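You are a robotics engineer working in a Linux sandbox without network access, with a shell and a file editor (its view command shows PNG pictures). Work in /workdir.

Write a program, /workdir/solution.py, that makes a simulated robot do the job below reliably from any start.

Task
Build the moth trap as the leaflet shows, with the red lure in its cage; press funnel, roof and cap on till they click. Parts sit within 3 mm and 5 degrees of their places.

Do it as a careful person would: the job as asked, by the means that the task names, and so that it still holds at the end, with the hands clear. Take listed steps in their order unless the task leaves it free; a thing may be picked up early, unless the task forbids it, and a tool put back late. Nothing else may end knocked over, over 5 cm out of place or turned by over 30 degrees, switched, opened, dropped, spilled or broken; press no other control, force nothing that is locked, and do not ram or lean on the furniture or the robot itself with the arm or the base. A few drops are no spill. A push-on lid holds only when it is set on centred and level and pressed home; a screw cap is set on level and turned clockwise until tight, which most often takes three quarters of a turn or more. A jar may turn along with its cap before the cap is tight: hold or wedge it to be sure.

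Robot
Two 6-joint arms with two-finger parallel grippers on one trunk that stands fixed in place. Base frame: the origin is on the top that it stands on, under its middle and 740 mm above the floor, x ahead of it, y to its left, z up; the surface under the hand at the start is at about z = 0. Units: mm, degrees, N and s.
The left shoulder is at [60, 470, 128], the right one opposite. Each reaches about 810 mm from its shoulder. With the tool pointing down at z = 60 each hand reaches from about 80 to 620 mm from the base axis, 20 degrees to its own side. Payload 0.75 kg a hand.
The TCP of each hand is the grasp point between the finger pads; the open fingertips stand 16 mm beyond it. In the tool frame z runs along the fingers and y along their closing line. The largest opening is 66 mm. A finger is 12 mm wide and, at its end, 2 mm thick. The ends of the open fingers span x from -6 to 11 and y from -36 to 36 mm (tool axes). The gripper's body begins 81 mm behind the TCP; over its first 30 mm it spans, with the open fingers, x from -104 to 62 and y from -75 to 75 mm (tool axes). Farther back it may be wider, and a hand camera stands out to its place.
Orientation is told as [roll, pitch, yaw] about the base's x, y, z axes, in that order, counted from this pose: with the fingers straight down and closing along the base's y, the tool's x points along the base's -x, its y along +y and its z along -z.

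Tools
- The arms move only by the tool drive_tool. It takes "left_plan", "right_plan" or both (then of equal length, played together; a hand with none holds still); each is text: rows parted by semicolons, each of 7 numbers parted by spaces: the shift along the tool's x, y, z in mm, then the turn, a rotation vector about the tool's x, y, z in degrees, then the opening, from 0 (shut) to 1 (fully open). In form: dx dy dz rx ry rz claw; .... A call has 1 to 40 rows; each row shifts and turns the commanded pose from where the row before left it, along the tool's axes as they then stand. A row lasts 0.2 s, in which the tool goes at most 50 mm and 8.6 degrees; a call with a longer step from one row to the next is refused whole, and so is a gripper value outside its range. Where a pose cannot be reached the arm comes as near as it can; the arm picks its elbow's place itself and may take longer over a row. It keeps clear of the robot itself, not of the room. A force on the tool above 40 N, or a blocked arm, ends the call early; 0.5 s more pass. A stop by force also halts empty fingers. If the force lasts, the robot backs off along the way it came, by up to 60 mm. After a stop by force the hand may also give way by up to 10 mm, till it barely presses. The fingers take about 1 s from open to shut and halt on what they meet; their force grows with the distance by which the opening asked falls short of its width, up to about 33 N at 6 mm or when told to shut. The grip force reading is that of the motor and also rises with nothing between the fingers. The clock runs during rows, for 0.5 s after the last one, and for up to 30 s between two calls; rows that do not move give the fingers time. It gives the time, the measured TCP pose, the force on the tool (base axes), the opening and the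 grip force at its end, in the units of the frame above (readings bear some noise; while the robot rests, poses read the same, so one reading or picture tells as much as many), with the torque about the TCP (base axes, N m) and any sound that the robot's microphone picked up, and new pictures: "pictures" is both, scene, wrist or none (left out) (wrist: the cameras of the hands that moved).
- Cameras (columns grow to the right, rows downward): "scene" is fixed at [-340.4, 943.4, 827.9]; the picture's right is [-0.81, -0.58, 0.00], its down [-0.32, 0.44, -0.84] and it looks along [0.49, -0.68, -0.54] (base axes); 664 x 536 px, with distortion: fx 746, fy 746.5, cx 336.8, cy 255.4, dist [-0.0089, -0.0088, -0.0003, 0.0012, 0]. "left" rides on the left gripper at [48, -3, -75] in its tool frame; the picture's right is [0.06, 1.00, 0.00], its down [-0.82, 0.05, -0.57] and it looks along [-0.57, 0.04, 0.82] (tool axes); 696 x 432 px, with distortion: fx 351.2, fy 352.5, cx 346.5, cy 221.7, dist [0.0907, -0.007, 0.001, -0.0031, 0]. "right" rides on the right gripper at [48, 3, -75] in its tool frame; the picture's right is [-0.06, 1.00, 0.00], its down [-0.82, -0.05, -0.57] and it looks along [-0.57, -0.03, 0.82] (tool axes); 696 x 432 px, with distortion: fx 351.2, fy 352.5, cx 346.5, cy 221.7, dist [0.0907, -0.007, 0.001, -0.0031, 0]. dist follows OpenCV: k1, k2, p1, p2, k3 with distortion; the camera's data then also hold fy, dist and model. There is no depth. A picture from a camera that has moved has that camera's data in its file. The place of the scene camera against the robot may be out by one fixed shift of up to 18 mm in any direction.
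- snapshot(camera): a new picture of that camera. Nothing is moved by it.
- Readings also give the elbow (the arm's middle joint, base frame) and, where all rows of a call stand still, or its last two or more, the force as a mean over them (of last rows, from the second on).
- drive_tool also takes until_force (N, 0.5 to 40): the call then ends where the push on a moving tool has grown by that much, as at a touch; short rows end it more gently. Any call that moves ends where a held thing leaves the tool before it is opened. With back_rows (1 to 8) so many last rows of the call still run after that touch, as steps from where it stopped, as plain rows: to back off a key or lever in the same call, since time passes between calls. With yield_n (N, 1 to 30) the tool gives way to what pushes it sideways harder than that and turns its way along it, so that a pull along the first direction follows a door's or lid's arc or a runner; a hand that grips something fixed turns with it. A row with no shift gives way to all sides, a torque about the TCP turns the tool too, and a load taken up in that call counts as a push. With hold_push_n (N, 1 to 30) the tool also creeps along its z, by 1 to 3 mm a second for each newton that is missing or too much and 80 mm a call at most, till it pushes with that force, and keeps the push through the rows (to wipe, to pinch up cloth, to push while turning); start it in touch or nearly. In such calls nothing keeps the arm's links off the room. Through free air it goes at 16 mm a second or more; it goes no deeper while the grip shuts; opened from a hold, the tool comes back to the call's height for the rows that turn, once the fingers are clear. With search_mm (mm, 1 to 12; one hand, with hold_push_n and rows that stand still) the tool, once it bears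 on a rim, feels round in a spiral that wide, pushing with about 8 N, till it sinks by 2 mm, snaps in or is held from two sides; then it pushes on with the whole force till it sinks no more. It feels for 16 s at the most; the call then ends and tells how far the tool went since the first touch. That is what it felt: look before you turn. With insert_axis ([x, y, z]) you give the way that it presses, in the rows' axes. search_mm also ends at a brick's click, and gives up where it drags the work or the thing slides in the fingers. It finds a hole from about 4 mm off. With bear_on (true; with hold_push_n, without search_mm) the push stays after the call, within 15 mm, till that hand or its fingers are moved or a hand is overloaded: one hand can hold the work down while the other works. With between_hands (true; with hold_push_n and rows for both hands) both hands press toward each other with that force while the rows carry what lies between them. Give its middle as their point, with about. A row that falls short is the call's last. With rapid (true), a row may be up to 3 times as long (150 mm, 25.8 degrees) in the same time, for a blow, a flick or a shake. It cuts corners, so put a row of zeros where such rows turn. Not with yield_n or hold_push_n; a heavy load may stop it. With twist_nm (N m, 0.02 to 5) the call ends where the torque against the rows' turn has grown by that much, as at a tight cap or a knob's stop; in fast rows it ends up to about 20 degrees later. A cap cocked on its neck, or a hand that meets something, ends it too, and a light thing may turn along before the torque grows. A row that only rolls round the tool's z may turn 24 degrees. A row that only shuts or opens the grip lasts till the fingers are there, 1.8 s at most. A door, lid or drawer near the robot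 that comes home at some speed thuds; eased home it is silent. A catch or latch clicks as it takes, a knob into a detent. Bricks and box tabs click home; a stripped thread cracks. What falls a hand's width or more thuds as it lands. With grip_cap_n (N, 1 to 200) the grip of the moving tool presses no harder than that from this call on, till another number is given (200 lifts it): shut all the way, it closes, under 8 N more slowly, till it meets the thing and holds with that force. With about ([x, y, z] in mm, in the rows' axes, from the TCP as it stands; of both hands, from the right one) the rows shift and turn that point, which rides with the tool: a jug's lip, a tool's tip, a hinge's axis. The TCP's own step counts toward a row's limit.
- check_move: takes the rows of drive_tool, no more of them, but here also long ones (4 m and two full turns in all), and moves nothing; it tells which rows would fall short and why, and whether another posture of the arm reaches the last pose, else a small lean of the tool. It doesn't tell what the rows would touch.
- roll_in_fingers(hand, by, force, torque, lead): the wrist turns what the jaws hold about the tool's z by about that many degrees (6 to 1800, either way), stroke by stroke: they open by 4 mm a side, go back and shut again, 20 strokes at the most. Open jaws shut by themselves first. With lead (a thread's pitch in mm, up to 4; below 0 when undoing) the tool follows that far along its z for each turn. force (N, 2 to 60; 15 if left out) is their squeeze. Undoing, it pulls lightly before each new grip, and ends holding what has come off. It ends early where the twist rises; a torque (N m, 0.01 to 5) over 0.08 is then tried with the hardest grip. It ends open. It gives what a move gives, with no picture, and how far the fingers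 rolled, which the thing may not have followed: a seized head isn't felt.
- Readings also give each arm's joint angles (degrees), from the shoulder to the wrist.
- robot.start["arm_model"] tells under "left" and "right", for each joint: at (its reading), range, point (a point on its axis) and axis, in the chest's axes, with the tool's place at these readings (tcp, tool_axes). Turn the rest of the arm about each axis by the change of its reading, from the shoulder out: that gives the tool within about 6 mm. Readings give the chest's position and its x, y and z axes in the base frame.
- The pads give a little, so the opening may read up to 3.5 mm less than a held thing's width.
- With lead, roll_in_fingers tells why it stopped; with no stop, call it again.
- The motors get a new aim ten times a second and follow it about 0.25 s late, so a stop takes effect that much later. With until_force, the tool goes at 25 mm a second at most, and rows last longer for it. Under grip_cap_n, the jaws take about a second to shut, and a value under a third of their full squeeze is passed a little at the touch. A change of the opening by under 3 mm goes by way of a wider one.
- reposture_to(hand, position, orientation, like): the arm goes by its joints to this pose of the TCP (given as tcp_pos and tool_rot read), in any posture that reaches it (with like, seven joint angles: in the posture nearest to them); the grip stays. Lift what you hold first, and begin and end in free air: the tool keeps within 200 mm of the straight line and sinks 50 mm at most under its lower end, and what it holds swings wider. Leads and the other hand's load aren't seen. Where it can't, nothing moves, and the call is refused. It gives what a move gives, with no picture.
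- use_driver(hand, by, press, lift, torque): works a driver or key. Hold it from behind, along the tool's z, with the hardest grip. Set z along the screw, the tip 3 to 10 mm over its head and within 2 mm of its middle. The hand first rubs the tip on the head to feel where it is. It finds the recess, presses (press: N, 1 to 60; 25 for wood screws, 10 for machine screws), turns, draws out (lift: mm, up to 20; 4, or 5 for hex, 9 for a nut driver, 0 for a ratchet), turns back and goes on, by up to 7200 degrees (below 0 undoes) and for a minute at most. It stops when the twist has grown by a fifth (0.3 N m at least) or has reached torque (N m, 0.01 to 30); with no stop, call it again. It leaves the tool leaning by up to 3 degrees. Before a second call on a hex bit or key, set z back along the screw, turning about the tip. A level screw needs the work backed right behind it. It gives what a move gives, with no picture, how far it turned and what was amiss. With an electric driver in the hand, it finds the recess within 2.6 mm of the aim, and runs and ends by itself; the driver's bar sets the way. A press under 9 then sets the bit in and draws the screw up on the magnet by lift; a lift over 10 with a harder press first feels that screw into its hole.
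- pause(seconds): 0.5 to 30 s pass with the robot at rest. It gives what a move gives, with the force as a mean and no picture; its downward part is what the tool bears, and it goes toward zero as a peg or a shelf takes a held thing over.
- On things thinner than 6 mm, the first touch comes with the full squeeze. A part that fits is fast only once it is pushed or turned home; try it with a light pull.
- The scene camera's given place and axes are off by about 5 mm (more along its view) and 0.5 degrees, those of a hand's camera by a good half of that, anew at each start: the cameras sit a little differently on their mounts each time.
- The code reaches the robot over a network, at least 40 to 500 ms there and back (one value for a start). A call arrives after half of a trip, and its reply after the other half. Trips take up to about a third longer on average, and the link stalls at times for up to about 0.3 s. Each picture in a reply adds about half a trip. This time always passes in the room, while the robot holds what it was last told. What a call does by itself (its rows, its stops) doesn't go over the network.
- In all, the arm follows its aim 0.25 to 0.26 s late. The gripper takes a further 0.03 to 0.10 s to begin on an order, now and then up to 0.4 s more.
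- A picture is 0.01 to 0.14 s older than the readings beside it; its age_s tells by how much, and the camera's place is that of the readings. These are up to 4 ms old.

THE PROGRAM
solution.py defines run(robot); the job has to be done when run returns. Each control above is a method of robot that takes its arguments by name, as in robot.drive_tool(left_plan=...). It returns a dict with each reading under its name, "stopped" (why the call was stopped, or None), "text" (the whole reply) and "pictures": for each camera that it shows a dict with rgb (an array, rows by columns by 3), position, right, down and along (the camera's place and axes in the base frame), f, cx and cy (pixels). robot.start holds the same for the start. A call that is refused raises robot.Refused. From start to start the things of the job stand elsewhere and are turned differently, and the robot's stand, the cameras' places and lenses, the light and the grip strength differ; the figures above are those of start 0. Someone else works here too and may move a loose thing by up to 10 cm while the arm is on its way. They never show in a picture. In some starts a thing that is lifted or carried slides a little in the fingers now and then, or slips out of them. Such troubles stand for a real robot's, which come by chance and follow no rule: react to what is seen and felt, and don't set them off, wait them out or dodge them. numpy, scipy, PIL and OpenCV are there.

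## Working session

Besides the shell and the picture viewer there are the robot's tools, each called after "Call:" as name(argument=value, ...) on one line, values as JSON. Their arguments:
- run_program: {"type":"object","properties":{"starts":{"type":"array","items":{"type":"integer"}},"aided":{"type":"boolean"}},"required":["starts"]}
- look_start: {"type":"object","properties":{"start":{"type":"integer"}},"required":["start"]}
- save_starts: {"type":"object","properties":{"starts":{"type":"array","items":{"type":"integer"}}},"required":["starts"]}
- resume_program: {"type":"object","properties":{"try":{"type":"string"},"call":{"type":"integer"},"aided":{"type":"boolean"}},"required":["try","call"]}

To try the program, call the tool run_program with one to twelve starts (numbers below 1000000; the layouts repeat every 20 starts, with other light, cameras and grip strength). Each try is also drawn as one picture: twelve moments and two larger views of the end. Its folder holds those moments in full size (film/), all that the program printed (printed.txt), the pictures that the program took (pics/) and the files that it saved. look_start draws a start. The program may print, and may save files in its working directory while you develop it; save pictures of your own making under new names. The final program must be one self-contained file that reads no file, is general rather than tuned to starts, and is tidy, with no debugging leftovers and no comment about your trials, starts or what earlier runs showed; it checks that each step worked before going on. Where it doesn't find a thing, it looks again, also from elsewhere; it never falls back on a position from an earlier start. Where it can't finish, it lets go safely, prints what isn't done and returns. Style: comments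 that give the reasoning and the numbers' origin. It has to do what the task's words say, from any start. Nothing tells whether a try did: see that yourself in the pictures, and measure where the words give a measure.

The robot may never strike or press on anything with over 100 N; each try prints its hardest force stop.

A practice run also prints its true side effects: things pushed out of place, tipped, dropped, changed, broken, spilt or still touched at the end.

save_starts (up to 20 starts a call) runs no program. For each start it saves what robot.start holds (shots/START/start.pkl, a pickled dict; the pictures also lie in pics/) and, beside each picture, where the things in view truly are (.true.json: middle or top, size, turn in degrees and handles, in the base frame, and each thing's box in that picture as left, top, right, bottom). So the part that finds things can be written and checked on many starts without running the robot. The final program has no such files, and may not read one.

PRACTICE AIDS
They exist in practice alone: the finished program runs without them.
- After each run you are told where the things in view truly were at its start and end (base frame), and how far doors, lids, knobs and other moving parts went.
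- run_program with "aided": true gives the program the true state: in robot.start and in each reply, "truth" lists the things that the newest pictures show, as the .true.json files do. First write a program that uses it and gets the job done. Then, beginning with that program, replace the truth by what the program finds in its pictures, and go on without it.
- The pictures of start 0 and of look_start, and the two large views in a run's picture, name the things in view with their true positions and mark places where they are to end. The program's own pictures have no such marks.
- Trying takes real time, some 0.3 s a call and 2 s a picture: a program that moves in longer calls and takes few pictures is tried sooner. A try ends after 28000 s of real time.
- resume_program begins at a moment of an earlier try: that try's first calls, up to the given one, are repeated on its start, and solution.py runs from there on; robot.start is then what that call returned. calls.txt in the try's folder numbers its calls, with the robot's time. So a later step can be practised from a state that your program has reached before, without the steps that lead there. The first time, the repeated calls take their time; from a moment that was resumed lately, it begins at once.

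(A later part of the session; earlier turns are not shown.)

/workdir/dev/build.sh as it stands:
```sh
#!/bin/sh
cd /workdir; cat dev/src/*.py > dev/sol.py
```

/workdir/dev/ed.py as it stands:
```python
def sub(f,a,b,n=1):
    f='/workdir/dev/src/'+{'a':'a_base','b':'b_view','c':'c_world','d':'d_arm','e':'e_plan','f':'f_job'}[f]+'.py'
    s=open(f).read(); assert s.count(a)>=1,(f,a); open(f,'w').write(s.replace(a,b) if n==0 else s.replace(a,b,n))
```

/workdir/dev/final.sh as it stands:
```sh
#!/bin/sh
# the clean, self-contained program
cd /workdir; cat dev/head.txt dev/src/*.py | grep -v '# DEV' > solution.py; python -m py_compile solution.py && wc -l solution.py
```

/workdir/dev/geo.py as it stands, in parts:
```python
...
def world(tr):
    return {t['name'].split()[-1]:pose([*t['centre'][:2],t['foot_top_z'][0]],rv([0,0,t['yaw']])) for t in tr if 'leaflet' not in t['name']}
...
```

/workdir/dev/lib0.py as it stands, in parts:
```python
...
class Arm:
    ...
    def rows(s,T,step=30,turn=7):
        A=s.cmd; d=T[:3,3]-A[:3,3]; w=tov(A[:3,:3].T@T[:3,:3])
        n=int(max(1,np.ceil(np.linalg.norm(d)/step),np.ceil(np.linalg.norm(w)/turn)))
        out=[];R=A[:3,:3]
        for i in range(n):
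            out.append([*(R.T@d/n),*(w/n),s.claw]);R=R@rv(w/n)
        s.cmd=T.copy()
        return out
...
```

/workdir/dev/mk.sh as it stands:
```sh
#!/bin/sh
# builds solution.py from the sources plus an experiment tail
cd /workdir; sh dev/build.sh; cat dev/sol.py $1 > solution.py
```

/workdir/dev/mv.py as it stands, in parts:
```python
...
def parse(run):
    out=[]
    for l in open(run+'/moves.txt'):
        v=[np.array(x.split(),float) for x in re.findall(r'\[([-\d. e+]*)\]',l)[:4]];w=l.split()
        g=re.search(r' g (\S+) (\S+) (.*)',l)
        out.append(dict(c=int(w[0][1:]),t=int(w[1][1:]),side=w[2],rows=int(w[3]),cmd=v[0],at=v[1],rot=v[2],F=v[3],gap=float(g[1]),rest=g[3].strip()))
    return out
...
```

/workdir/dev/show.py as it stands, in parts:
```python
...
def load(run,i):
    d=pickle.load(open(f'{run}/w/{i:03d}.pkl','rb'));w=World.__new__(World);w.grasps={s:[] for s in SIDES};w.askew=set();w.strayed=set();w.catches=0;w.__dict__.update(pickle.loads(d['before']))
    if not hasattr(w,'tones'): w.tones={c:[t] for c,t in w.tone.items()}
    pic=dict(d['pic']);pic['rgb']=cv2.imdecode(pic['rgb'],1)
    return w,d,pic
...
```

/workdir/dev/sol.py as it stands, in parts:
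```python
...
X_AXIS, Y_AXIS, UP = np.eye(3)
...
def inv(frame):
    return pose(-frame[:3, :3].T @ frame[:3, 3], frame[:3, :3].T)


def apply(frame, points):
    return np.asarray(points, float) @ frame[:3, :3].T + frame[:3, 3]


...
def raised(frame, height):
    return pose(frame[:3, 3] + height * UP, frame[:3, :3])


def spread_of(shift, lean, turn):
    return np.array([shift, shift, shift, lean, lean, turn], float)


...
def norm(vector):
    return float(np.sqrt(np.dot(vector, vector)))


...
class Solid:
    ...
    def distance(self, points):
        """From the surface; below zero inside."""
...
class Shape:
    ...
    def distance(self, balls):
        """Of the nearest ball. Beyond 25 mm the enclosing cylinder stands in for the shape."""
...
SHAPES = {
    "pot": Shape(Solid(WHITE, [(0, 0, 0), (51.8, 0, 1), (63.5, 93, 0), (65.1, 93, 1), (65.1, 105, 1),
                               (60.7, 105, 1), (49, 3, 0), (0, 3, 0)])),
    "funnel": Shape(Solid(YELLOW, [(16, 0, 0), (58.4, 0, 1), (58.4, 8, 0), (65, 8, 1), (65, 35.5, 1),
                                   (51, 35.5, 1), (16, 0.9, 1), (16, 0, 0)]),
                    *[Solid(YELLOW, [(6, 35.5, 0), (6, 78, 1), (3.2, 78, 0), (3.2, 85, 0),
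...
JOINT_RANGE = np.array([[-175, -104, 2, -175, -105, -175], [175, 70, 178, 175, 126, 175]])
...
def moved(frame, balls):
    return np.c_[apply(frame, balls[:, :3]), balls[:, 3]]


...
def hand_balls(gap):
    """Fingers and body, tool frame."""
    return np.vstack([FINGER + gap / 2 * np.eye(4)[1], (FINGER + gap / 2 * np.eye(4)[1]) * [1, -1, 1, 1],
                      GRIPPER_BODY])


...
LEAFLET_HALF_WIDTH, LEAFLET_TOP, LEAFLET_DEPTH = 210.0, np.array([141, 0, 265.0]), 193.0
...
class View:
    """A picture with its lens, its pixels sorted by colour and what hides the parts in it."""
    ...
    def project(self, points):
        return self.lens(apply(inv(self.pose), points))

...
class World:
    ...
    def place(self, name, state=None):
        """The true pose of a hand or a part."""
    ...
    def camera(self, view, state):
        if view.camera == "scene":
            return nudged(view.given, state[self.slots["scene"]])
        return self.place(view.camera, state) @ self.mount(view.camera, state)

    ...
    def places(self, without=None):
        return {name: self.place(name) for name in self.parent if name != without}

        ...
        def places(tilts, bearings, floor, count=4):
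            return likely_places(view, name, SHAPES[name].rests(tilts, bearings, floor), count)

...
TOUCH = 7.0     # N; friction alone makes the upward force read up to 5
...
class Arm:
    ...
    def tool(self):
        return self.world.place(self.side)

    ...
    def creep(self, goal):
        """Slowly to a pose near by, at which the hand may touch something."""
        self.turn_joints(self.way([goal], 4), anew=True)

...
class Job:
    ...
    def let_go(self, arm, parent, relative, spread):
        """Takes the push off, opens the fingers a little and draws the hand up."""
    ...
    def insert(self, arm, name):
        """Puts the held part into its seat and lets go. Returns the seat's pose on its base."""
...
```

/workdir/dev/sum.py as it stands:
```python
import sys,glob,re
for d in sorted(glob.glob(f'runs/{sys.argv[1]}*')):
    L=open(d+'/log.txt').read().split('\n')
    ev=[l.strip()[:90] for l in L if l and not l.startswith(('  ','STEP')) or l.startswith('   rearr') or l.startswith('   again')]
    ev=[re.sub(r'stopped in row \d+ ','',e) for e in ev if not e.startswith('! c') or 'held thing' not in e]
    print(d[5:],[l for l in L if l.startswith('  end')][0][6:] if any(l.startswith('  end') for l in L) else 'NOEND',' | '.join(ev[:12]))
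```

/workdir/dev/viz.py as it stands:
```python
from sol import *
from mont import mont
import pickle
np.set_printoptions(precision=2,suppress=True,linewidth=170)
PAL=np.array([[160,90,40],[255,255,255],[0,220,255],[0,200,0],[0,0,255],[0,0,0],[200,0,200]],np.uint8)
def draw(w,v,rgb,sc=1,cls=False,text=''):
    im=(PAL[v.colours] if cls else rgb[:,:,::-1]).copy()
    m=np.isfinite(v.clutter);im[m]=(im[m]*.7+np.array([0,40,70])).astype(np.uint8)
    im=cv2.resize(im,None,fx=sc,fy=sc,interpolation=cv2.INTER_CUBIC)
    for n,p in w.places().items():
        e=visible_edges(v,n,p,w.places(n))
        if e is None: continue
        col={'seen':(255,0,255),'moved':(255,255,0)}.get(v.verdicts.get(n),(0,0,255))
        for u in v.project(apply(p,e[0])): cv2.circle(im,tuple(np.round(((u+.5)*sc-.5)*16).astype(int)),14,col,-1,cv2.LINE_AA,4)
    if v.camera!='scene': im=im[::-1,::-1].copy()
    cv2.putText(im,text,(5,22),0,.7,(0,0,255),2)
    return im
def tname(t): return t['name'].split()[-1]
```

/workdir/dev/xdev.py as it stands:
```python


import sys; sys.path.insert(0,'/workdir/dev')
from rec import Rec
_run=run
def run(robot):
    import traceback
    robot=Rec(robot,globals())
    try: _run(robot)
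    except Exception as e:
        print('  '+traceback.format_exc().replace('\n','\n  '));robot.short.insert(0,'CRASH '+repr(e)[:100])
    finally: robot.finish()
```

Call:
run_program(starts=[63,68,69,70], aided=true)

```text
start 63: the program ran to its end; ended at 699 s after 349 calls; force stops 0; side effects: none; picture: runs/050_start63/film.png
truly, at the start (base frame, mm): trap pot middle [103.0, 143.0, 53.0], turned -11.0 degrees; lure cage middle [377.0, 104.0, 27.0], turned 26.0 degrees; moth lure middle [351.0, -56.0, 11.0], turned -100.0 degrees; trap funnel middle [323.0, 358.0, 44.0], turned -77.0 degrees; trap roof middle [393.0, -280.0, 20.0], turned 132.0 degrees; trap cap middle [278.0, 2.0, 13.0], turned -3.0 degrees
truly, at the end (base frame, mm): trap pot middle [104.0, 142.0, 53.0], turned -11.0 degrees; trap funnel middle [104.0, 142.0, 141.0], turned -140.0 degrees; trap roof middle [104.0, 142.0, 195.0], turned 130.0 degrees; trap cap middle [104.0, 142.0, 220.0], turned -60.0 degrees
[c349] The trap is built.

start 68: the program ran to its end; ended at 975 s after 392 calls; force stops 0; side effects: none; picture: runs/050_start68/film.png
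truly, at the start (base frame, mm): trap pot middle [157.0, 47.0, 53.0], turned 106.0 degrees; lure cage middle [111.0, -193.0, 27.0], turned 136.0 degrees; moth lure middle [386.0, 92.0, 11.0], turned -18.0 degrees; trap funnel middle [219.0, 245.0, 44.0], turned -69.0 degrees; trap roof middle [303.0, -225.0, 20.0], turned -103.0 degrees; trap cap middle [286.0, 21.0, 13.0], turned 99.0 degrees; trap leaflet middle [546.0, 188.0, 133.0], turned -86.0 degrees
truly, at the end (base frame, mm): trap pot middle [159.0, 37.0, 53.0], turned 106.0 degrees; trap funnel middle [159.0, 37.0, 141.0], turned -123.0 degrees; trap roof middle [159.0, 37.0, 195.0], turned -33.0 degrees; trap cap middle [159.0, 37.0, 220.0], turned 130.0 degrees
[c392] The trap is built.

start 69: the program ran to its end; ended at 1936 s after 598 calls; force stops 0; side effects: trap lure on the floor; picture: runs/050_start69/film.png
truly, at the start (base frame, mm): trap pot middle [405.0, 82.0, 53.0], turned -109.0 degrees; lure cage middle [175.0, -187.0, 27.0], turned 36.0 degrees; moth lure middle [272.0, 33.0, 11.0], turned -96.0 degrees; trap funnel middle [296.0, 339.0, 44.0], turned 2.0 degrees; trap roof middle [466.0, -220.0, 20.0], turned -77.0 degrees; trap cap middle [379.0, -47.0, 13.0], turned 101.0 degrees; trap leaflet middle [609.0, 317.0, 133.0], turned -88.0 degrees
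truly, at the end (base frame, mm): trap pot middle [159.0, 13.0, 53.0], turned -132.0 degrees; lure cage middle [159.0, 14.0, 202.0], turned 56.0 degrees; moth lure middle [-300.0, 405.0, -733.0], turned -121.0 degrees; trap funnel middle [159.0, 13.0, 141.0], turned -42.0 degrees; trap roof middle [159.0, 13.0, 195.0], turned -42.0 degrees; trap cap middle [379.0, -47.0, 13.0], turned 101.0 degrees
[c596] Trouble: the lure is nowhere to be seen.
[c598] Not done: lure, cap not fitted.

start 70: the program ran to its end; ended at 1077 s after 477 calls; force stops 0; side effects: none; picture: runs/050_start70/film.png
truly, at the start (base frame, mm): trap pot middle [193.0, 132.0, 53.0], turned 84.0 degrees; lure cage middle [143.0, 7.0, 27.0], turned -148.0 degrees; moth lure middle [151.0, 232.0, 11.0], turned 0.0 degrees; trap funnel middle [3.0, 261.0, 44.0], turned -100.0 degrees; trap roof middle [125.0, -169.0, 20.0], turned -124.0 degrees; trap cap middle [316.0, 92.0, 13.0], turned -30.0 degrees; trap leaflet middle [453.0, 400.0, 133.0], turned -88.0 degrees
truly, at the end (base frame, mm): trap pot middle [201.0, 46.0, 53.0], turned 78.0 degrees; trap funnel middle [201.0, 46.0, 141.0], turned 125.0 degrees; trap roof middle [201.0, 46.0, 195.0], turned -145.0 degrees; trap cap middle [201.0, 46.0, 220.0], turned 17.0 degrees; trap leaflet middle [453.0, 400.0, 133.0], turned -88.0 degrees
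[c477] The trap is built.
```

```bash
cd /workdir; for s in 63 68 69 70; do echo == $s; grep -E "^(STEP|DROP|Trouble|The |Not|  end|   plan|   rearr|   REV|   mend|   again)" runs/050_start$s/log.txt | cut -c1-110 | uniq -c | head -70; done
```

```text
== 63
      1 STEP funnel
      1    plan funnel (0.1, 'left', 20, 0, 66.0)
      1 DROP funnel 17 32 [201. 199. 199.] pot [105. 144.]
      1 Trouble: the funnel slipped out of the fingers.
      1 STEP funnel
      1    plan funnel (0.2, 'left', 20, 0, 66.0)
      1 STEP roof
      1    plan roof (np.float64(3.5), 'right', 30, 0, 66.0)
      1 DROP roof 23 50 [352. -85. 244.] pot [106. 142.]
      1 Trouble: the roof slipped out of the fingers.
      1 STEP roof
      1    plan roof (np.float64(1.8), 'left', 26, 7, 66.0)
      1 STEP cage
      1    plan cage (0.3, 'left', 20, 0, 66.0)
      1 DROP cage 12 28 [342.  89. 281.] pot [106. 142.]
      1 Trouble: the cage slipped out of the fingers.
      1 STEP cage
      1    plan cage (6.2, 'right', 20, 84, 66.0)
      1 STEP lure
      1    plan lure (0.1, 'left', 20, 0, 66.0)
      1 DROP lure 23 26 [111. 134. 285.] pot [107. 143.]
      1 Trouble: the lure slipped out of the fingers.
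      1 STEP lure
      1    plan lure (np.float64(8.5), 'right', 40, 90, 31)
      1 STEP cap
      1    plan cap (0.1, 'left', 20, 0, 66.0)
      1 DROP cap 22 31 [158.  83. 292.] pot [107. 143.]
      1 Trouble: the cap slipped out of the fingers.
      1 STEP cap
      1    plan cap (5.3, 'right', 50, 0, 66.0)
      1    plan cap (np.float64(5.6), 'right', 40, 0, 66.0)
      1 The trap is built.
      1   end: 102 pictures, 718 s real, 103 s cpu
== 68
      1 STEP funnel
      1    plan funnel (0.4, 'left', 20, 0, 66.0)
      1 DROP funnel 17 21 [203. 103. 231.] pot [152.  46.]
      1 Trouble: the funnel slipped out of the fingers.
      1 STEP funnel
      1    plan funnel (0.2, 'left', 20, 0, 66.0)
      1 STEP roof
      1    plan roof (1.2, 'right', 20, 0, 66.0)
      1 Trouble: the roof slipped out of the fingers.
      1 STEP roof
      1    plan roof (1.7, 'right', 20, 0, 66.0)
      1 DROP roof 25 41 [ 296. -201.  288.] pot [155.  39.]
      1 Trouble: the roof slipped out of the fingers.
      1 STEP roof
      1    plan roof (1.5, 'right', 20, 0, 66.0)
      1 STEP cage
      1    plan cage (0.3, 'right', 20, 0, 66.0)
      1 DROP cage 14 30 [120. -95. 261.] pot [155.  37.]
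      1 Trouble: the cage slipped out of the fingers.
      1 STEP cage
      1    plan cage (np.float64(10.9), 'right', 40, 84, 49)
      1 STEP lure
      1    plan lure (0.1, 'left', 20, 0, 66.0)
      1 DROP lure 17 27 [277.  50. 281.] pot [156.  37.]
      1 Trouble: the lure slipped out of the fingers.
      1 STEP lure
      1    plan lure (4.0, 'left', 30, 0, 66.0)
      1    plan lure (np.float64(8.5), 'left', 10, 90, 66.0)
      1 STEP cap
      1    plan cap (5.3, 'right', 40, 0, 66.0)
      1 DROP cap 17 38 [270.  30. 346.] pot [156.  37.]
      1 Trouble: the cap slipped out of the fingers.
      1 STEP cap
      1    plan cap (6.2, 'left', 40, 0, 66.0)
      1    REVERSED cap
      1    plan cap None
      1    rearrange cap inf 6.4 [289.  191.   20.9] [-0.7  0.7  0. ]
      1    plan cap (np.float64(9.8), 'left', 50, 180, 66.0)
      1    plan cap (6.4, 'left', 20, 90, 66.0)
      1 The trap is built.
      1   end: 120 pictures, 968 s real, 206 s cpu
== 69
      1    rearrange pot 16.0 7.7 [160.  20.  -0.] [0. 0. 1.]
      1    plan pot (0.4, 'left', 20, 0, 66.0)
      1    plan pot (0.5, 'left', 20, 0, 66.0)
      1    plan pot (0.3, 'left', 20, 0, 66.0)
      1 STEP funnel
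      1    plan funnel (0.1, 'left', 20, 0, 66.0)
      1 DROP funnel 20 27 [170.  67. 211.] pot [161.  18.]
      1 Trouble: the funnel slipped out of the fingers.
      1 STEP funnel
      1    plan funnel (0.0, 'left', 20, 0, 66.0)
      1 STEP roof
      1    plan roof (0.4, 'right', 20, 0, 66.0)
      1 DROP roof 27 36 [ 472. -221.  209.] pot [161.  14.]
      1 Trouble: the roof slipped out of the fingers.
      1 STEP roof
      1    plan roof (0.8, 'right', 20, 0, 66.0)
      1 STEP cage
      1    plan cage (0.1, 'right', 20, 0, 66.0)
      1 DROP cage 23 26 [159.  14. 290.] pot [161.  15.]
      1 Trouble: the cage slipped out of the fingers.
      1 STEP cage
      1    REVERSED cage
      1    plan cage (7.0, 'right', 30, 84, 66.0)
      1 STEP lure
      1    plan lure (5.9, 'left', 40, 0, 66.0)
      1    plan lure (6.3, 'left', 50, 0, 66.0)
      1 DROP lure 20 42 [272.  48. 343.] pot [161.  16.]
      1 Trouble: the lure slipped out of the fingers.
      1 STEP lure
      1 Trouble: the lure is nowhere to be seen.
      1 Not done: lure, cap not fitted.
      1   end: 203 pictures, 1570 s real, 227 s cpu
== 70
      1    rearrange pot 18.7 10.8 [400. -60.  -0.] [0. 0. 1.]
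      1    plan pot (0.1, 'right', 20, 0, 66.0)
      1 STEP funnel
      1    plan funnel (np.float64(3.0), 'left', 30, 0, 66.0)
      1 DROP funnel 30 35 [408. -10. 206.] pot [407. -58.]
      1 Trouble: the funnel slipped out of the fingers.
      1 STEP funnel
      1    plan funnel (9.0, 'left', 65, 113, 66.0)
      1    plan funnel (10.2, 'left', 75, 113, 30)
      1 STEP roof
      1    plan roof (0.7, 'right', 20, 0, 66.0)
      1 DROP roof 26 30 [392. -58. 252.] pot [410. -60.]
      1 Trouble: the roof slipped out of the fingers.
      1 STEP roof
      1    plan roof (0.1, 'right', 20, 0, 66.0)
      1 STEP cage
      2    plan cage (np.float64(1.2), 'right', 20, 0, 66.0)
      1 DROP cage 25 27 [410. -59. 290.] pot [410. -62.]
      1 Trouble: the cage slipped out of the fingers.
      1 STEP cage
      1    plan cage (7.8, 'right', 0, 84, 66.0)
      1    plan cage (np.float64(7.8), 'left', 20, 84, 66.0)
      1 STEP lure
      1    plan lure (np.float64(3.6), 'right', 40, 0, 66.0)
      1 DROP lure 32 43 [361.  46. 275.] pot [410. -62.]
      1 Trouble: the lure slipped out of the fingers.
      1 STEP lure
      1    plan lure (np.float64(10.5), 'left', 40, 90, 66.0)
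      1 STEP cap
      1    plan cap (np.float64(1.0), 'right', 20, 0, 66.0)
      1 DROP cap 25 27 [409. -67. 269.] pot [410. -62.]
      1 Trouble: the cap slipped out of the fingers.
      1 STEP cap
      1    REVERSED cap
      1    plan cap None
      1    rearrange cap inf 0.3 [220. 140.  -0.] [0. 0. 1.]
      1    plan cap None
      1    rearrange cap inf 2.2 [160. 200.  -0.] [0. 0. 1.]
      1    plan cap None
      1    rearrange cap inf 3.3 [220. 200.  -0.] [0. 0. 1.]
      1    plan cap None
      1    rearrange cap inf 5.2 [200. 260.  -0.] [0. 0. 1.]
      1    plan cap None
      1    rearrange roof inf 0.2 [200.  40.  -0.] [0. 0. 1.]
      1    plan roof (np.float64(0.5), 'right', 20, 0, 66.0)
      1    plan cap (np.float64(0.4), 'right', 20, 0, 66.0)
      1 The trap is built.
      1   end: 143 pictures, 1098 s real, 226 s cpu
```

```bash
cd /workdir; grep -H "held thing" runs/0{2[0-9],3[0-46],49}*/log.txt 2>/dev/null | grep -v "^runs/02[89]" | cut -c6-150 | sed 's/log.txt:! //; s/stopped in row//' | head -40; echo; sh dev/final.sh; awk 'length>120{print FILENAME": "FNR": "length}' solution.py; python -m pyflakes solution.py 2>&1 | head
```

```text
020_start5/c97 t214  16 (right hand): the held thing left the tool thud right [327.4, -210.3, 283.1] 0.1
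020_start5/c195 t409  18 (left hand): the held thing left the tool thud left [302.7, 87.5, 282.1] 0.0
020_start7/c190 t370  13 (left hand): the held thing left the tool thud left [168.4, 113.8, 277.6] 0.0
023_start20/c88 t183  4 (right hand): the held thing left the tool None right [275.5, -185.5, 71.6] 0.1
023_start20/c179 t340  14 (left hand): the held thing left the tool thud left [315.1, 103.7, 220.9] 0.0
023_start20/c196 t373  16 (left hand): the held thing left the tool thud left [339.0, 146.5, 273.2] 0.0
023_start22/c39 t92  17 (left hand): the held thing left the tool thud left [347.4, 186.2, 192.2] 0.0
025_start30/c65 t160  8 (left hand): the held thing left the tool None left [46.4, 215.1, 191.3] 0.0
025_start44/c139 t334  11 (left hand): the held thing left the tool thud left [208.9, -39.6, 200.7] 0.0
026_start44/c70 t170  10 (right hand): the held thing left the tool thud right [305.9, -198.0, 214.6] 0.1
026_start50/c120 t264  4 (right hand): the held thing left the tool None right [127.9, -164.4, 72.3] 0.1
027_start60/c179 t360  12 (left hand): the held thing left the tool thud left [339.9, 145.8, 203.6] 0.0
034_start318/c68 t154  18 (right hand): the held thing left the tool thud right [282.7, -126.1, 249.5] 0.0
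034_start334/c38 t88  9 (left hand): the held thing left the tool None left [285.4, 283.5, 201.6] 0.0
034_start334/c54 t124  10 (left hand): the held thing left the tool thud left [352.3, 350.0, 202.7] 0.0
034_start334/c154 t328  10 (left hand): the held thing left the tool None left [201.4, 116.9, 216.3] 0.1
034_start335/c72 t137  9 (right hand): the held thing left the tool None right [241.5, -162.1, 199.6] 0.2
034_start335/c90 t167  14 (right hand): the held thing left the tool thud right [246.7, -157.9, 281.8] 0.0
034_start368/c75 t166  8 (right hand): the held thing left the tool None right [303.1, -216.1, 201.3] 0.0

2224 solution.py
solution.py: 1250: 122
solution.py: 1618: 121
solution.py: 2115: 122
python3.13: No module named pyflakes
```

```bash
cd /workdir/dev; python - <<'EOF'
from ed import sub
sub('c','''            return (rows, innovation, noise), innovation @ np.linalg.solve(rows @ self.cov @ rows.T + noise, innovation)
''','''            distance = innovation @ np.linalg.solve(rows @ self.cov @ rows.T + noise, innovation)
            return (rows, innovation, noise), distance
''')
EOF
cd ..; sh dev/final.sh; awk 'length>118{print FNR": "$0}' solution.py
cat > dev/lint.py <<'EOF'
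import ast,re,collections
src=open('/workdir/solution.py').read();t=ast.parse(src)
names=collections.Counter(re.findall(r'[A-Za-z_]\w*',src))
for n in ast.walk(t):
    if isinstance(n,(ast.FunctionDef,ast.ClassDef)) and names[n.name]<2: print('unused def',n.name)
    if isinstance(n,ast.FunctionDef):
        st={x.id for x in ast.walk(n) if isinstance(x,ast.Name) and isinstance(x.ctx,ast.Store)}|{a.arg for a in n.args.args}
        ld={x.id for x in ast.walk(n) if isinstance(x,ast.Name) and isinstance(x.ctx,ast.Load)}
        u=st-ld-{'_','self'}
        if u: print(n.name,'unused',u)
for n in t.body:
    if isinstance(n,ast.Assign):
        for x in ast.walk(n):
            if isinstance(x,ast.Name) and isinstance(x.ctx,ast.Store) and names[x.id]<2: print('unused const',x.id)
    if isinstance(n,(ast.Import,ast.ImportFrom)):
        for a in n.names:
            if names[(a.asname or a.name)]<2: print('unused import',a.name)
at=collections.Counter()
for n in ast.walk(t):
    if isinstance(n,ast.Attribute): at[n.attr,isinstance(n.ctx,ast.Store)]+=1
print('attrs never read',[a for a,s in at if s and (a,False) not in at])
EOF
python dev/lint.py
```

```text
2225 solution.py
1251:     return joints is not None and bool((abs(joints - JOINT_RANGE.mean(0)) < np.ptp(JOINT_RANGE, axis=0) / 2 - spare).all()
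1619:                     inv(places[name]) @ raised(tool, height), hand_balls(opening))) > 0.5 for height in (0, 12, 25, 45)):
2116:             movable = sorted(["pot", *self.to_fit], key=lambda part: norm((world.place(part) - world.place(name))[:2, 3]))
unused def run
attrs never read []
```

```bash
cd /workdir/dev; python - <<'EOF'
from ed import sub
sub('d','''    return joints is not None and bool((abs(joints - JOINT_RANGE.mean(0)) < np.ptp(JOINT_RANGE, axis=0) / 2 - spare).all()
                                       and joints[2] > 17 + 4 * spare and joints[4] > 3 * spare)
''','''    return (joints is not None and joints[2] > 17 + 4 * spare and joints[4] > 3 * spare
            and (joints > JOINT_RANGE[0] + spare).all() and (joints < JOINT_RANGE[1] - spare).all())
''')
sub('e','''            if total < best.cost and all(SHAPES[name].distance(moved(
                    inv(places[name]) @ raised(tool, height), hand_balls(opening))) > 0.5 for height in (0, 12, 25, 45)):
''','''            way_in = (inv(places[name]) @ raised(tool, height) for height in (0, 12, 25, 45))
            if total < best.cost and all(SHAPES[name].distance(moved(at, hand_balls(opening))) > 0.5 for at in way_in):
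''')
sub('f','''            movable = sorted(["pot", *self.to_fit], key=lambda part: norm((world.place(part) - world.place(name))[:2, 3]))
''','''            movable = sorted(["pot", *self.to_fit],
                             key=lambda part: norm((world.place(part) - world.place(name))[:2, 3]))
''')
sub('f','''            while arm.held and arm.push < TOUCH and arm.tool[2, 3] > 15:
                arm.creep(raised(arm.tool, -8))
            if arm.held:
                self.let_go(arm, None, self.world.place(arm.held), spread_of(20, 1, 20))
''','''            if arm.held:
                start = arm.tool
                for drop in np.arange(8, start[2, 3], 8):
                    if arm.push < TOUCH:
                        arm.creep(raised(start, -drop))
                self.let_go(arm, None, self.world.place(arm.held), spread_of(20, 1, 20))
''')
sub('f','''            except (Trouble, self.robot.Refused) as trouble:
                print(f"Trouble: {trouble}.")
                if isinstance(trouble, Missing):
                    break
''','''            except Missing as trouble:
                print(f"Giving up: {trouble}.")
                break
            except Exception as trouble:    # a refused call or a failed fit must not leave a part in the air either
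                print(f"Trouble: {trouble}.")
                if not isinstance(trouble, Trouble): import traceback; print('BUG', traceback.format_exc())  # DEV
''')
EOF
cd ..; export OMP_NUM_THREADS=1; sh dev/build.sh; python - <<'EOF'
import sys;sys.path.insert(0,'dev')
from show import *
ims=[]
for run in ['049_start65','049_start66','049_start67','050_start68','050_start70','034_start338']:
    run='runs/'+run;best=None
    w0,_,_=load(run,25);L=w0.leaflet
    for i in range(3,45):
        w,d,pic=load(run,i)
        if d['camera']=='scene': continue
        v=View(d['camera'],pic);v.pose=w.camera(v,w.state)
        a,r=np.meshgrid(np.linspace(1,-1,630),np.linspace(1,0,450))
        P=apply(L,a.reshape(-1,1)*Y_AXIS*210+r.reshape(-1,1)*LEAFLET_TOP)
        px=v.project(P);ins=((px>0)&(px<v.size)).all(1).mean()
        sc=ins**3*np.ptp(px[px[:,0]>-9000],axis=0).clip(0,500).prod() if ins>.5 else 0
        if best is None or sc>best[0]: best=sc,px,pic['rgb']
    px=best[1].reshape(450,630,2).astype(np.float32)
    ims.append(cv2.remap(best[2],px[...,0],px[...,1],cv2.INTER_CUBIC)[:,:,::-1])
cv2.imwrite('dev/v/a.png',np.vstack([np.hstack(ims[:2]),np.hstack(ims[2:4]),np.hstack(ims[4:])]))
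EOF
```

```text
(no output)
```

View /workdir/dev/v/a.png

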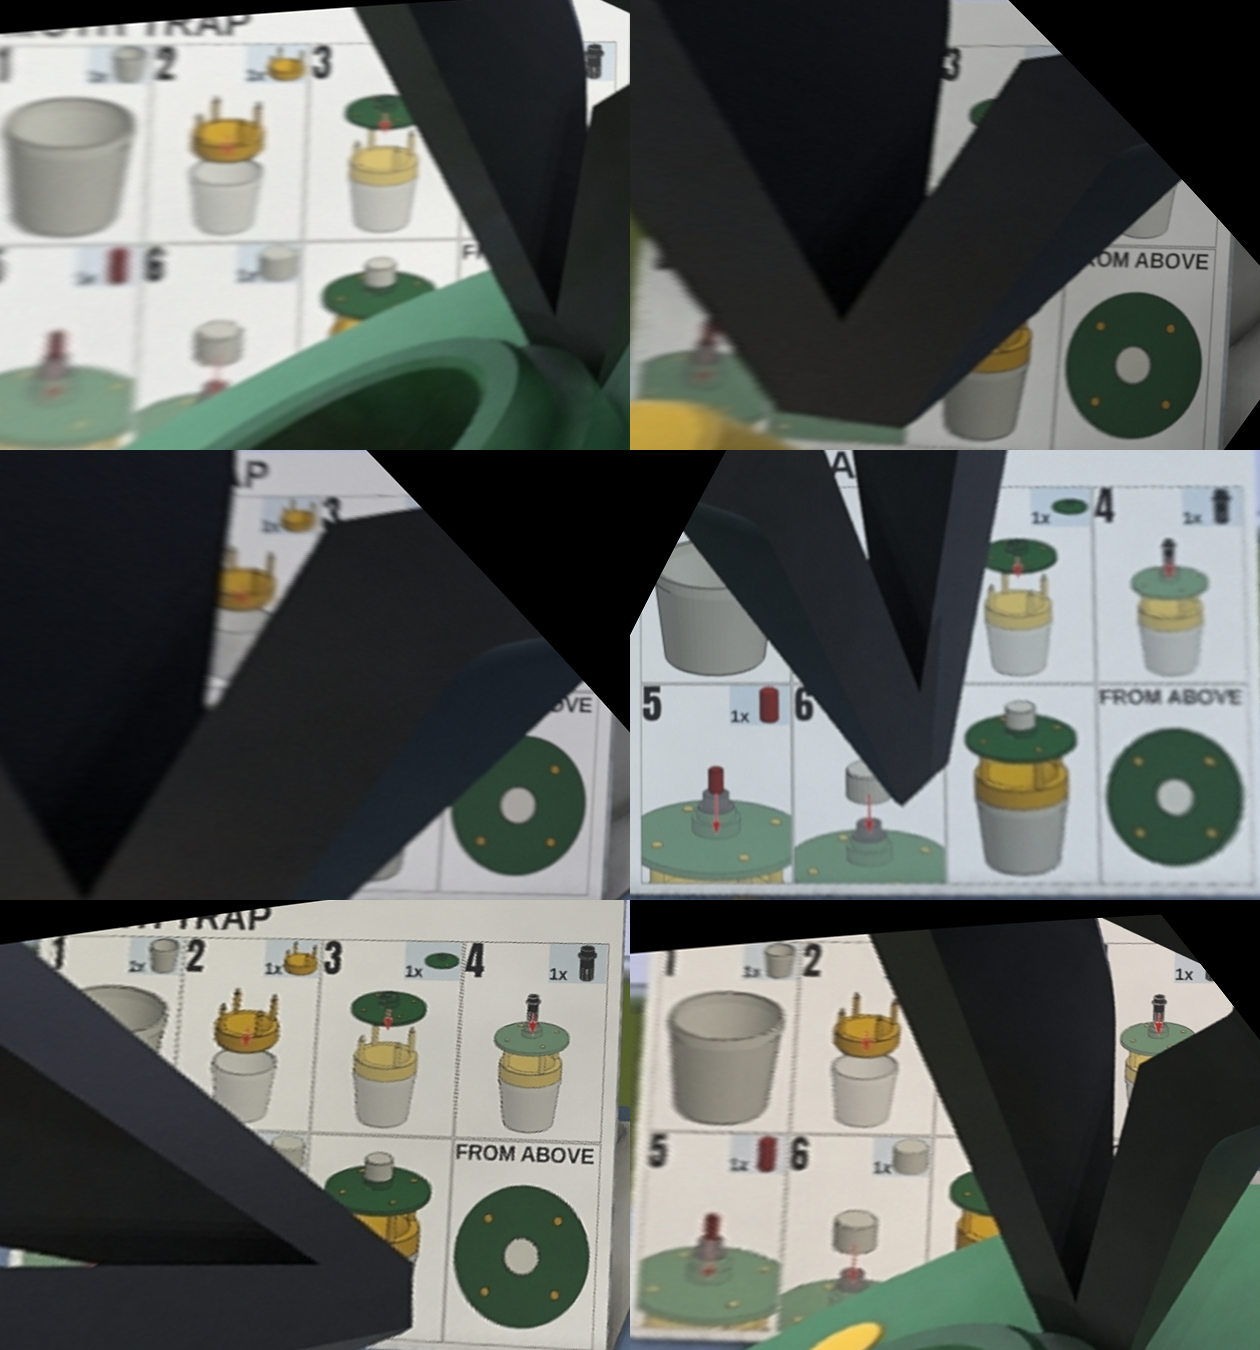

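```bash
cd /workdir; sh dev/final.sh; awk 'length>120{print FNR": "$0}' solution.py; sh dev/mk.sh dev/xdev.py; python -m py_compile solution.py && echo ok; df -h . | tail -1
```

```text
2229 solution.py
ok
/dev/vda        252G  8.6G   73G  11% /
```

Call:
run_program(starts=[71,72,73,74,75,76,77,78,79,80,81,82], aided=true)

```text
start 71: the program ran to its end; ended at 414 s after 209 calls; force stops 0; side effects: none; picture: runs/051_start71/film.png
truly, at the start (base frame, mm): trap pot middle [204.0, 45.0, 53.0], turned 180.0 degrees; lure cage middle [287.0, -85.0, 27.0], turned -91.0 degrees; moth lure middle [162.0, 188.0, 11.0], turned -169.0 degrees; trap funnel middle [175.0, 284.0, 44.0], turned 85.0 degrees; trap roof middle [161.0, -214.0, 20.0], turned -166.0 degrees; trap cap middle [403.0, 11.0, 13.0], turned -79.0 degrees; trap leaflet middle [550.0, 287.0, 133.0], turned -92.0 degrees
truly, at the end (base frame, mm): trap pot middle [203.0, 45.0, 53.0], turned 180.0 degrees; trap funnel middle [203.0, 45.0, 141.0], turned 90.0 degrees; trap roof middle [203.0, 45.0, 195.0], turned -180.0 degrees; trap cap middle [203.0, 45.0, 220.0], turned -66.0 degrees; trap leaflet middle [550.0, 287.0, 133.0], turned -92.0 degrees
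[c209] The trap is built.

start 72: the program ran to its end; ended at 597 s after 298 calls; force stops 0; side effects: none; picture: runs/051_start72/film.png
truly, at the start (base frame, mm): trap pot middle [368.0, 396.0, 53.0], turned -60.0 degrees; lure cage middle [265.0, 201.0, 27.0], turned 148.0 degrees; moth lure middle [275.0, -13.0, 11.0], turned 49.0 degrees; trap funnel middle [81.0, 248.0, 44.0], turned 109.0 degrees; trap roof middle [484.0, -55.0, 20.0], turned 123.0 degrees; trap cap middle [180.0, 106.0, 13.0], turned 174.0 degrees; trap leaflet middle [600.0, 392.0, 133.0], turned -91.0 degrees
truly, at the end (base frame, mm): trap pot middle [367.0, 396.0, 53.0], turned -60.0 degrees; trap funnel middle [367.0, 396.0, 141.0], turned 138.0 degrees; trap roof middle [367.0, 396.0, 195.0], turned 138.0 degrees; trap cap middle [367.0, 396.0, 220.0], turned -119.0 degrees
[c215] The cap did not go in.
[c240] Trouble: the cap could not be lined up with its seat.
[c298] The trap is built.

start 73: the program ran to its end; ended at 421 s after 217 calls; force stops 0; side effects: none; picture: runs/051_start73/film.png
truly, at the start (base frame, mm): trap pot middle [318.0, -2.0, 53.0], turned 59.0 degrees; lure cage middle [133.0, 53.0, 27.0], turned -138.0 degrees; moth lure middle [109.0, -44.0, 11.0], turned 82.0 degrees; trap funnel middle [-53.0, 182.0, 44.0], turned 8.0 degrees; trap roof middle [38.0, -181.0, 20.0], turned -118.0 degrees; trap cap middle [225.0, -242.0, 13.0], turned 33.0 degrees; trap leaflet middle [329.0, 378.0, 133.0], turned -93.0 degrees
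truly, at the end (base frame, mm): trap pot middle [318.0, -5.0, 53.0], turned 61.0 degrees; trap funnel middle [318.0, -5.0, 141.0], turned 71.0 degrees; trap roof middle [318.0, -5.0, 195.0], turned -109.0 degrees; trap cap middle [318.0, -5.0, 220.0], turned 23.0 degrees; trap leaflet middle [329.0, 378.0, 133.0], turned -93.0 degrees
[c217] The trap is built.

start 74: the program ran to its end; ended at 401 s after 204 calls; force stops 0; side effects: none; picture: runs/051_start74/film.png
truly, at the start (base frame, mm): trap pot middle [213.0, -8.0, 53.0], turned -167.0 degrees; lure cage middle [207.0, 105.0, 27.0], turned -20.0 degrees; moth lure middle [430.0, 189.0, 11.0], turned -90.0 degrees; trap funnel middle [254.0, 293.0, 44.0], turned -69.0 degrees; trap roof middle [412.0, -234.0, 20.0], turned 135.0 degrees; trap cap middle [392.0, -77.0, 13.0], turned 143.0 degrees; trap leaflet middle [559.0, 378.0, 133.0], turned -87.0 degrees
truly, at the end (base frame, mm): trap pot middle [212.0, -11.0, 53.0], turned -167.0 degrees; trap funnel middle [212.0, -11.0, 141.0], turned -102.0 degrees; trap roof middle [212.0, -11.0, 195.0], turned 168.0 degrees; trap cap middle [212.0, -11.0, 220.0], turned 174.0 degrees; trap leaflet middle [559.0, 378.0, 133.0], turned -87.0 degrees
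[c204] The trap is built.

start 75: the program ran to its end; ended at 414 s after 200 calls; force stops 0; side effects: none; picture: runs/051_start75/film.png
truly, at the start (base frame, mm): trap pot middle [190.0, 51.0, 53.0], turned 102.0 degrees; lure cage middle [376.0, 24.0, 27.0], turned 104.0 degrees; moth lure middle [211.0, 195.0, 11.0], turned -57.0 degrees; trap funnel middle [334.0, 350.0, 44.0], turned 50.0 degrees; trap roof middle [239.0, -159.0, 20.0], turned -127.0 degrees; trap cap middle [412.0, 92.0, 13.0], turned 134.0 degrees; trap leaflet middle [561.0, 327.0, 133.0], turned -89.0 degrees
truly, at the end (base frame, mm): trap pot middle [189.0, 54.0, 53.0], turned 102.0 degrees; trap funnel middle [189.0, 54.0, 141.0], turned -2.0 degrees; trap roof middle [189.0, 54.0, 195.0], turned -92.0 degrees; trap cap middle [189.0, 54.0, 220.0], turned 113.0 degrees; trap leaflet middle [561.0, 327.0, 133.0], turned -89.0 degrees
[c200] The trap is built.

start 76: the program ran to its end; ended at 451 s after 238 calls; force stops 0; side effects: none; picture: runs/051_start76/film.png
truly, at the start (base frame, mm): trap pot middle [408.0, 75.0, 53.0], turned -97.0 degrees; lure cage middle [226.0, 118.0, 27.0], turned -87.0 degrees; moth lure middle [263.0, 52.0, 11.0], turned 91.0 degrees; trap funnel middle [300.0, 385.0, 44.0], turned 143.0 degrees; trap roof middle [302.0, -245.0, 20.0], turned -55.0 degrees; trap cap middle [472.0, -143.0, 13.0], turned -73.0 degrees
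truly, at the end (base frame, mm): trap pot middle [179.0, -61.0, 53.0], turned -145.0 degrees; trap funnel middle [179.0, -61.0, 141.0], turned 76.0 degrees; trap roof middle [179.0, -61.0, 195.0], turned -14.0 degrees; trap cap middle [179.0, -61.0, 220.0], turned -41.0 degrees
[c238] The trap is built.

start 77: the program ran to its end; ended at 483 s after 229 calls; force stops 0; side effects: none; picture: runs/051_start77/film.png
truly, at the start (base frame, mm): trap pot middle [149.0, 60.0, 53.0], turned -176.0 degrees; lure cage middle [271.0, -23.0, 27.0], turned 166.0 degrees; moth lure middle [255.0, 254.0, 11.0], turned 103.0 degrees; trap funnel middle [139.0, 253.0, 44.0], turned 116.0 degrees; trap roof middle [41.0, -272.0, 20.0], turned -138.0 degrees; trap cap middle [241.0, -94.0, 13.0], turned 70.0 degrees; trap leaflet middle [395.0, 308.0, 133.0], turned -94.0 degrees
truly, at the end (base frame, mm): trap pot middle [150.0, 62.0, 53.0], turned -175.0 degrees; trap funnel middle [150.0, 62.0, 141.0], turned 128.0 degrees; trap roof middle [150.0, 62.0, 195.0], turned 128.0 degrees; trap cap middle [150.0, 62.0, 220.0], turned 110.0 degrees; trap leaflet middle [395.0, 308.0, 133.0], turned -94.0 degrees
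[c229] The trap is built.

start 78: the program ran to its end; ended at 454 s after 222 calls; force stops 0; side effects: none; picture: runs/051_start78/film.png
truly, at the start (base frame, mm): trap pot middle [286.0, 30.0, 53.0], turned 7.0 degrees; lure cage middle [96.0, 273.0, 27.0], turned -82.0 degrees; moth lure middle [126.0, 348.0, 11.0], turned 72.0 degrees; trap funnel middle [308.0, 298.0, 44.0], turned -150.0 degrees; trap roof middle [260.0, -232.0, 20.0], turned -40.0 degrees; trap cap middle [227.0, 158.0, 13.0], turned 31.0 degrees; trap leaflet middle [553.0, 322.0, 133.0], turned -91.0 degrees
truly, at the end (base frame, mm): trap pot middle [286.0, 26.0, 53.0], turned 7.0 degrees; lure cage middle [287.0, 25.0, 202.0], turned 2.0 degrees; trap funnel middle [286.0, 26.0, 141.0], turned -168.0 degrees; trap roof middle [286.0, 26.0, 195.0], turned 12.0 degrees; trap cap middle [286.0, 26.0, 220.0], turned 38.0 degrees; trap leaflet middle [553.0, 322.0, 133.0], turned -91.0 degrees
[c222] The trap is built.

start 79: the program ran to its end; ended at 902 s after 255 calls; force stops 3, the hardest at 51 N; side effects: none; picture: runs/051_start79/film.png
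truly, at the start (base frame, mm): trap pot middle [327.0, 105.0, 53.0], turned -1.0 degrees; lure cage middle [267.0, -13.0, 27.0], turned -159.0 degrees; moth lure middle [283.0, -61.0, 11.0], turned 58.0 degrees; trap funnel middle [342.0, 357.0, 44.0], turned 48.0 degrees; trap roof middle [500.0, -311.0, 20.0], turned -85.0 degrees; trap cap middle [183.0, -119.0, 13.0], turned -76.0 degrees; trap leaflet middle [600.0, 301.0, 133.0], turned -94.0 degrees
truly, at the end (base frame, mm): trap pot middle [131.0, 230.0, 53.0], turned 59.0 degrees; lure cage middle [267.0, -13.0, 27.0], turned -159.0 degrees; moth lure middle [283.0, -61.0, 11.0], turned 58.0 degrees; trap funnel middle [131.0, 230.0, 141.0], turned 98.0 degrees; trap roof middle [500.0, -311.0, 20.0], turned -85.0 degrees; trap cap middle [183.0, -119.0, 13.0], turned -76.0 degrees
[c60] Trouble: the funnel is not in its seat.
[c231] Giving up: the pot is nowhere to be seen.
[c235] ! c235 t848 stopped in row 20 (left hand): the force on the tool passed its limit at 47 N (the readings are from after the 
[c235] Trouble: the left arm was stopped (stopped in row 20 (left hand): the force on the tool passed its limit at 47 N (the readi
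[c242] ! c242 t868 stopped in row 5 (left hand): the force on the tool passed its limit at 45 N (the readings are from after the s

start 80: the program ran to its end; ended at 551 s after 281 calls; force stops 0; side effects: none; picture: runs/051_start80/film.png
truly, at the start (base frame, mm): trap pot middle [210.0, 71.0, 53.0], turned -122.0 degrees; lure cage middle [157.0, 288.0, 27.0], turned 98.0 degrees; moth lure middle [345.0, 164.0, 11.0], turned 8.0 degrees; trap funnel middle [290.0, 325.0, 44.0], turned 136.0 degrees; trap roof middle [273.0, -186.0, 20.0], turned 178.0 degrees; trap cap middle [348.0, 66.0, 13.0], turned -53.0 degrees; trap leaflet middle [559.0, 237.0, 133.0], turned -89.0 degrees
truly, at the end (base frame, mm): trap pot middle [160.0, -9.0, 53.0], turned -140.0 degrees; trap funnel middle [160.0, -9.0, 141.0], turned 70.0 degrees; trap roof middle [160.0, -9.0, 195.0], turned 160.0 degrees; trap cap middle [160.0, -9.0, 220.0], turned -91.0 degrees
[c130] Trouble: the cage slipped out of the fingers.
[c281] The trap is built.

start 81: the program ran to its end; ended at 438 s after 240 calls; force stops 0; side effects: none; picture: runs/051_start81/film.png
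truly, at the start (base frame, mm): trap pot middle [518.0, -6.0, 53.0], turned -81.0 degrees; lure cage middle [225.0, 157.0, 27.0], turned -89.0 degrees; moth lure middle [323.0, 185.0, 11.0], turned -119.0 degrees; trap funnel middle [272.0, 343.0, 44.0], turned -162.0 degrees; trap roof middle [306.0, -197.0, 20.0], turned 4.0 degrees; trap cap middle [389.0, 133.0, 13.0], turned -95.0 degrees; trap leaflet middle [617.0, 421.0, 133.0], turned -90.0 degrees
truly, at the end (base frame, mm): trap pot middle [208.0, -2.0, 53.0], turned -46.0 degrees; trap funnel middle [208.0, -2.0, 141.0], turned 175.0 degrees; trap roof middle [208.0, -2.0, 195.0], turned -5.0 degrees; trap cap middle [208.0, -2.0, 220.0], turned -122.0 degrees
[c240] The trap is built.

start 82: the program ran to its end; ended at 443 s after 200 calls; force stops 0; side effects: none; picture: runs/051_start82/film.png
truly, at the start (base frame, mm): trap pot middle [421.0, 93.0, 53.0], turned 33.0 degrees; lure cage middle [413.0, -72.0, 27.0], turned -41.0 degrees; moth lure middle [296.0, 67.0, 11.0], turned 29.0 degrees; trap funnel middle [327.0, 374.0, 44.0], turned 115.0 degrees; trap roof middle [199.0, -170.0, 20.0], turned -24.0 degrees; trap cap middle [232.0, 114.0, 13.0], turned 112.0 degrees; trap leaflet middle [633.0, 366.0, 133.0], turned -92.0 degrees
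truly, at the end (base frame, mm): trap pot middle [419.0, 94.0, 53.0], turned 33.0 degrees; trap funnel middle [419.0, 94.0, 141.0], turned 82.0 degrees; trap roof middle [419.0, 94.0, 195.0], turned -8.0 degrees; trap cap middle [419.0, 94.0, 220.0], turned 120.0 degrees
[c200] The trap is built.
```

```bash
cd /workdir; python dev/sum.py 051
```

```text
051_start71  60 pictures, 571 s real, 70 s cpu The trap is built.
051_start72  105 pictures, 754 s real, 101 s cpu The cap did not go in. | again [ 0.2  0.5 -0.1 -0.5  0.7  0.2] | again [-0.4  0.3 -0.3 -0.1  0.4 -0.1] | again [ 0.4  0.7 -0.4 -0.8  0.   0.1] | again [ 0.5  0.3 -0.   0.1  0.2 -0.3] | Trouble: the cap could not be lined up with its seat. | The trap is built.
051_start73  60 pictures, 571 s real, 61 s cpu The trap is built.
051_start74  60 pictures, 543 s real, 63 s cpu The trap is built.
051_start75  64 pictures, 590 s real, 66 s cpu The trap is built.
051_start76  66 pictures, 645 s real, 84 s cpu rearrange pot 13.8 6.0 [180. -60.  -0.] [0. 0. 1.] | The trap is built.
051_start77  66 pictures, 664 s real, 93 s cpu The trap is built.
051_start78  68 pictures, 644 s real, 76 s cpu The trap is built.
051_start79  109 pictures, 1158 s real, 140 s cpu Trouble: the funnel is not in its seat. | again [ 0.4  0.4 -0.3 -0.2 -0.4 -0. ] | Giving up: the pot is nowhere to be seen. | ! c235 t848 (left hand): the force on the tool passed its limit at 47 N  | Trouble: the left arm was stopped ((left hand): the force on the tool pa | ! c242 t868 (left hand): the force on the tool passed its limit at 45 N ( | Trouble: the left arm was stopped ((left hand): the force on the tool pas | ! c249 t888 (left hand): the force on the tool passed its limit at 51 N ( | Trouble: the left arm was stopped ((left hand): the force on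 the tool pas | Not done: funnel, roof, cage, lure, cap not fitted.
051_start80  86 pictures, 752 s real, 126 s cpu rearrange pot 11.1 3.7 [160. -20.  -0.] [0. 0. 1.] | Trouble: the cage slipped out of the fingers. | rearrange cage inf 0.1 [220. 200.  -0.] [0. 0. 1.] | rearrange cage inf 0.3 [160. 200.  -0.] [0. 0. 1.] | rearrange cage inf 6.2 [238.6 181.4  11.2] [-0.7  0.7  0.1] | The trap is built.
051_start81  75 pictures, 629 s real, 85 s cpu rearrange pot 23.1 2.7 [200.   0.  -0.] [0. 0. 1.] | The trap is built.
051_start82  63 pictures, 630 s real, 88 s cpu The trap is built.
```

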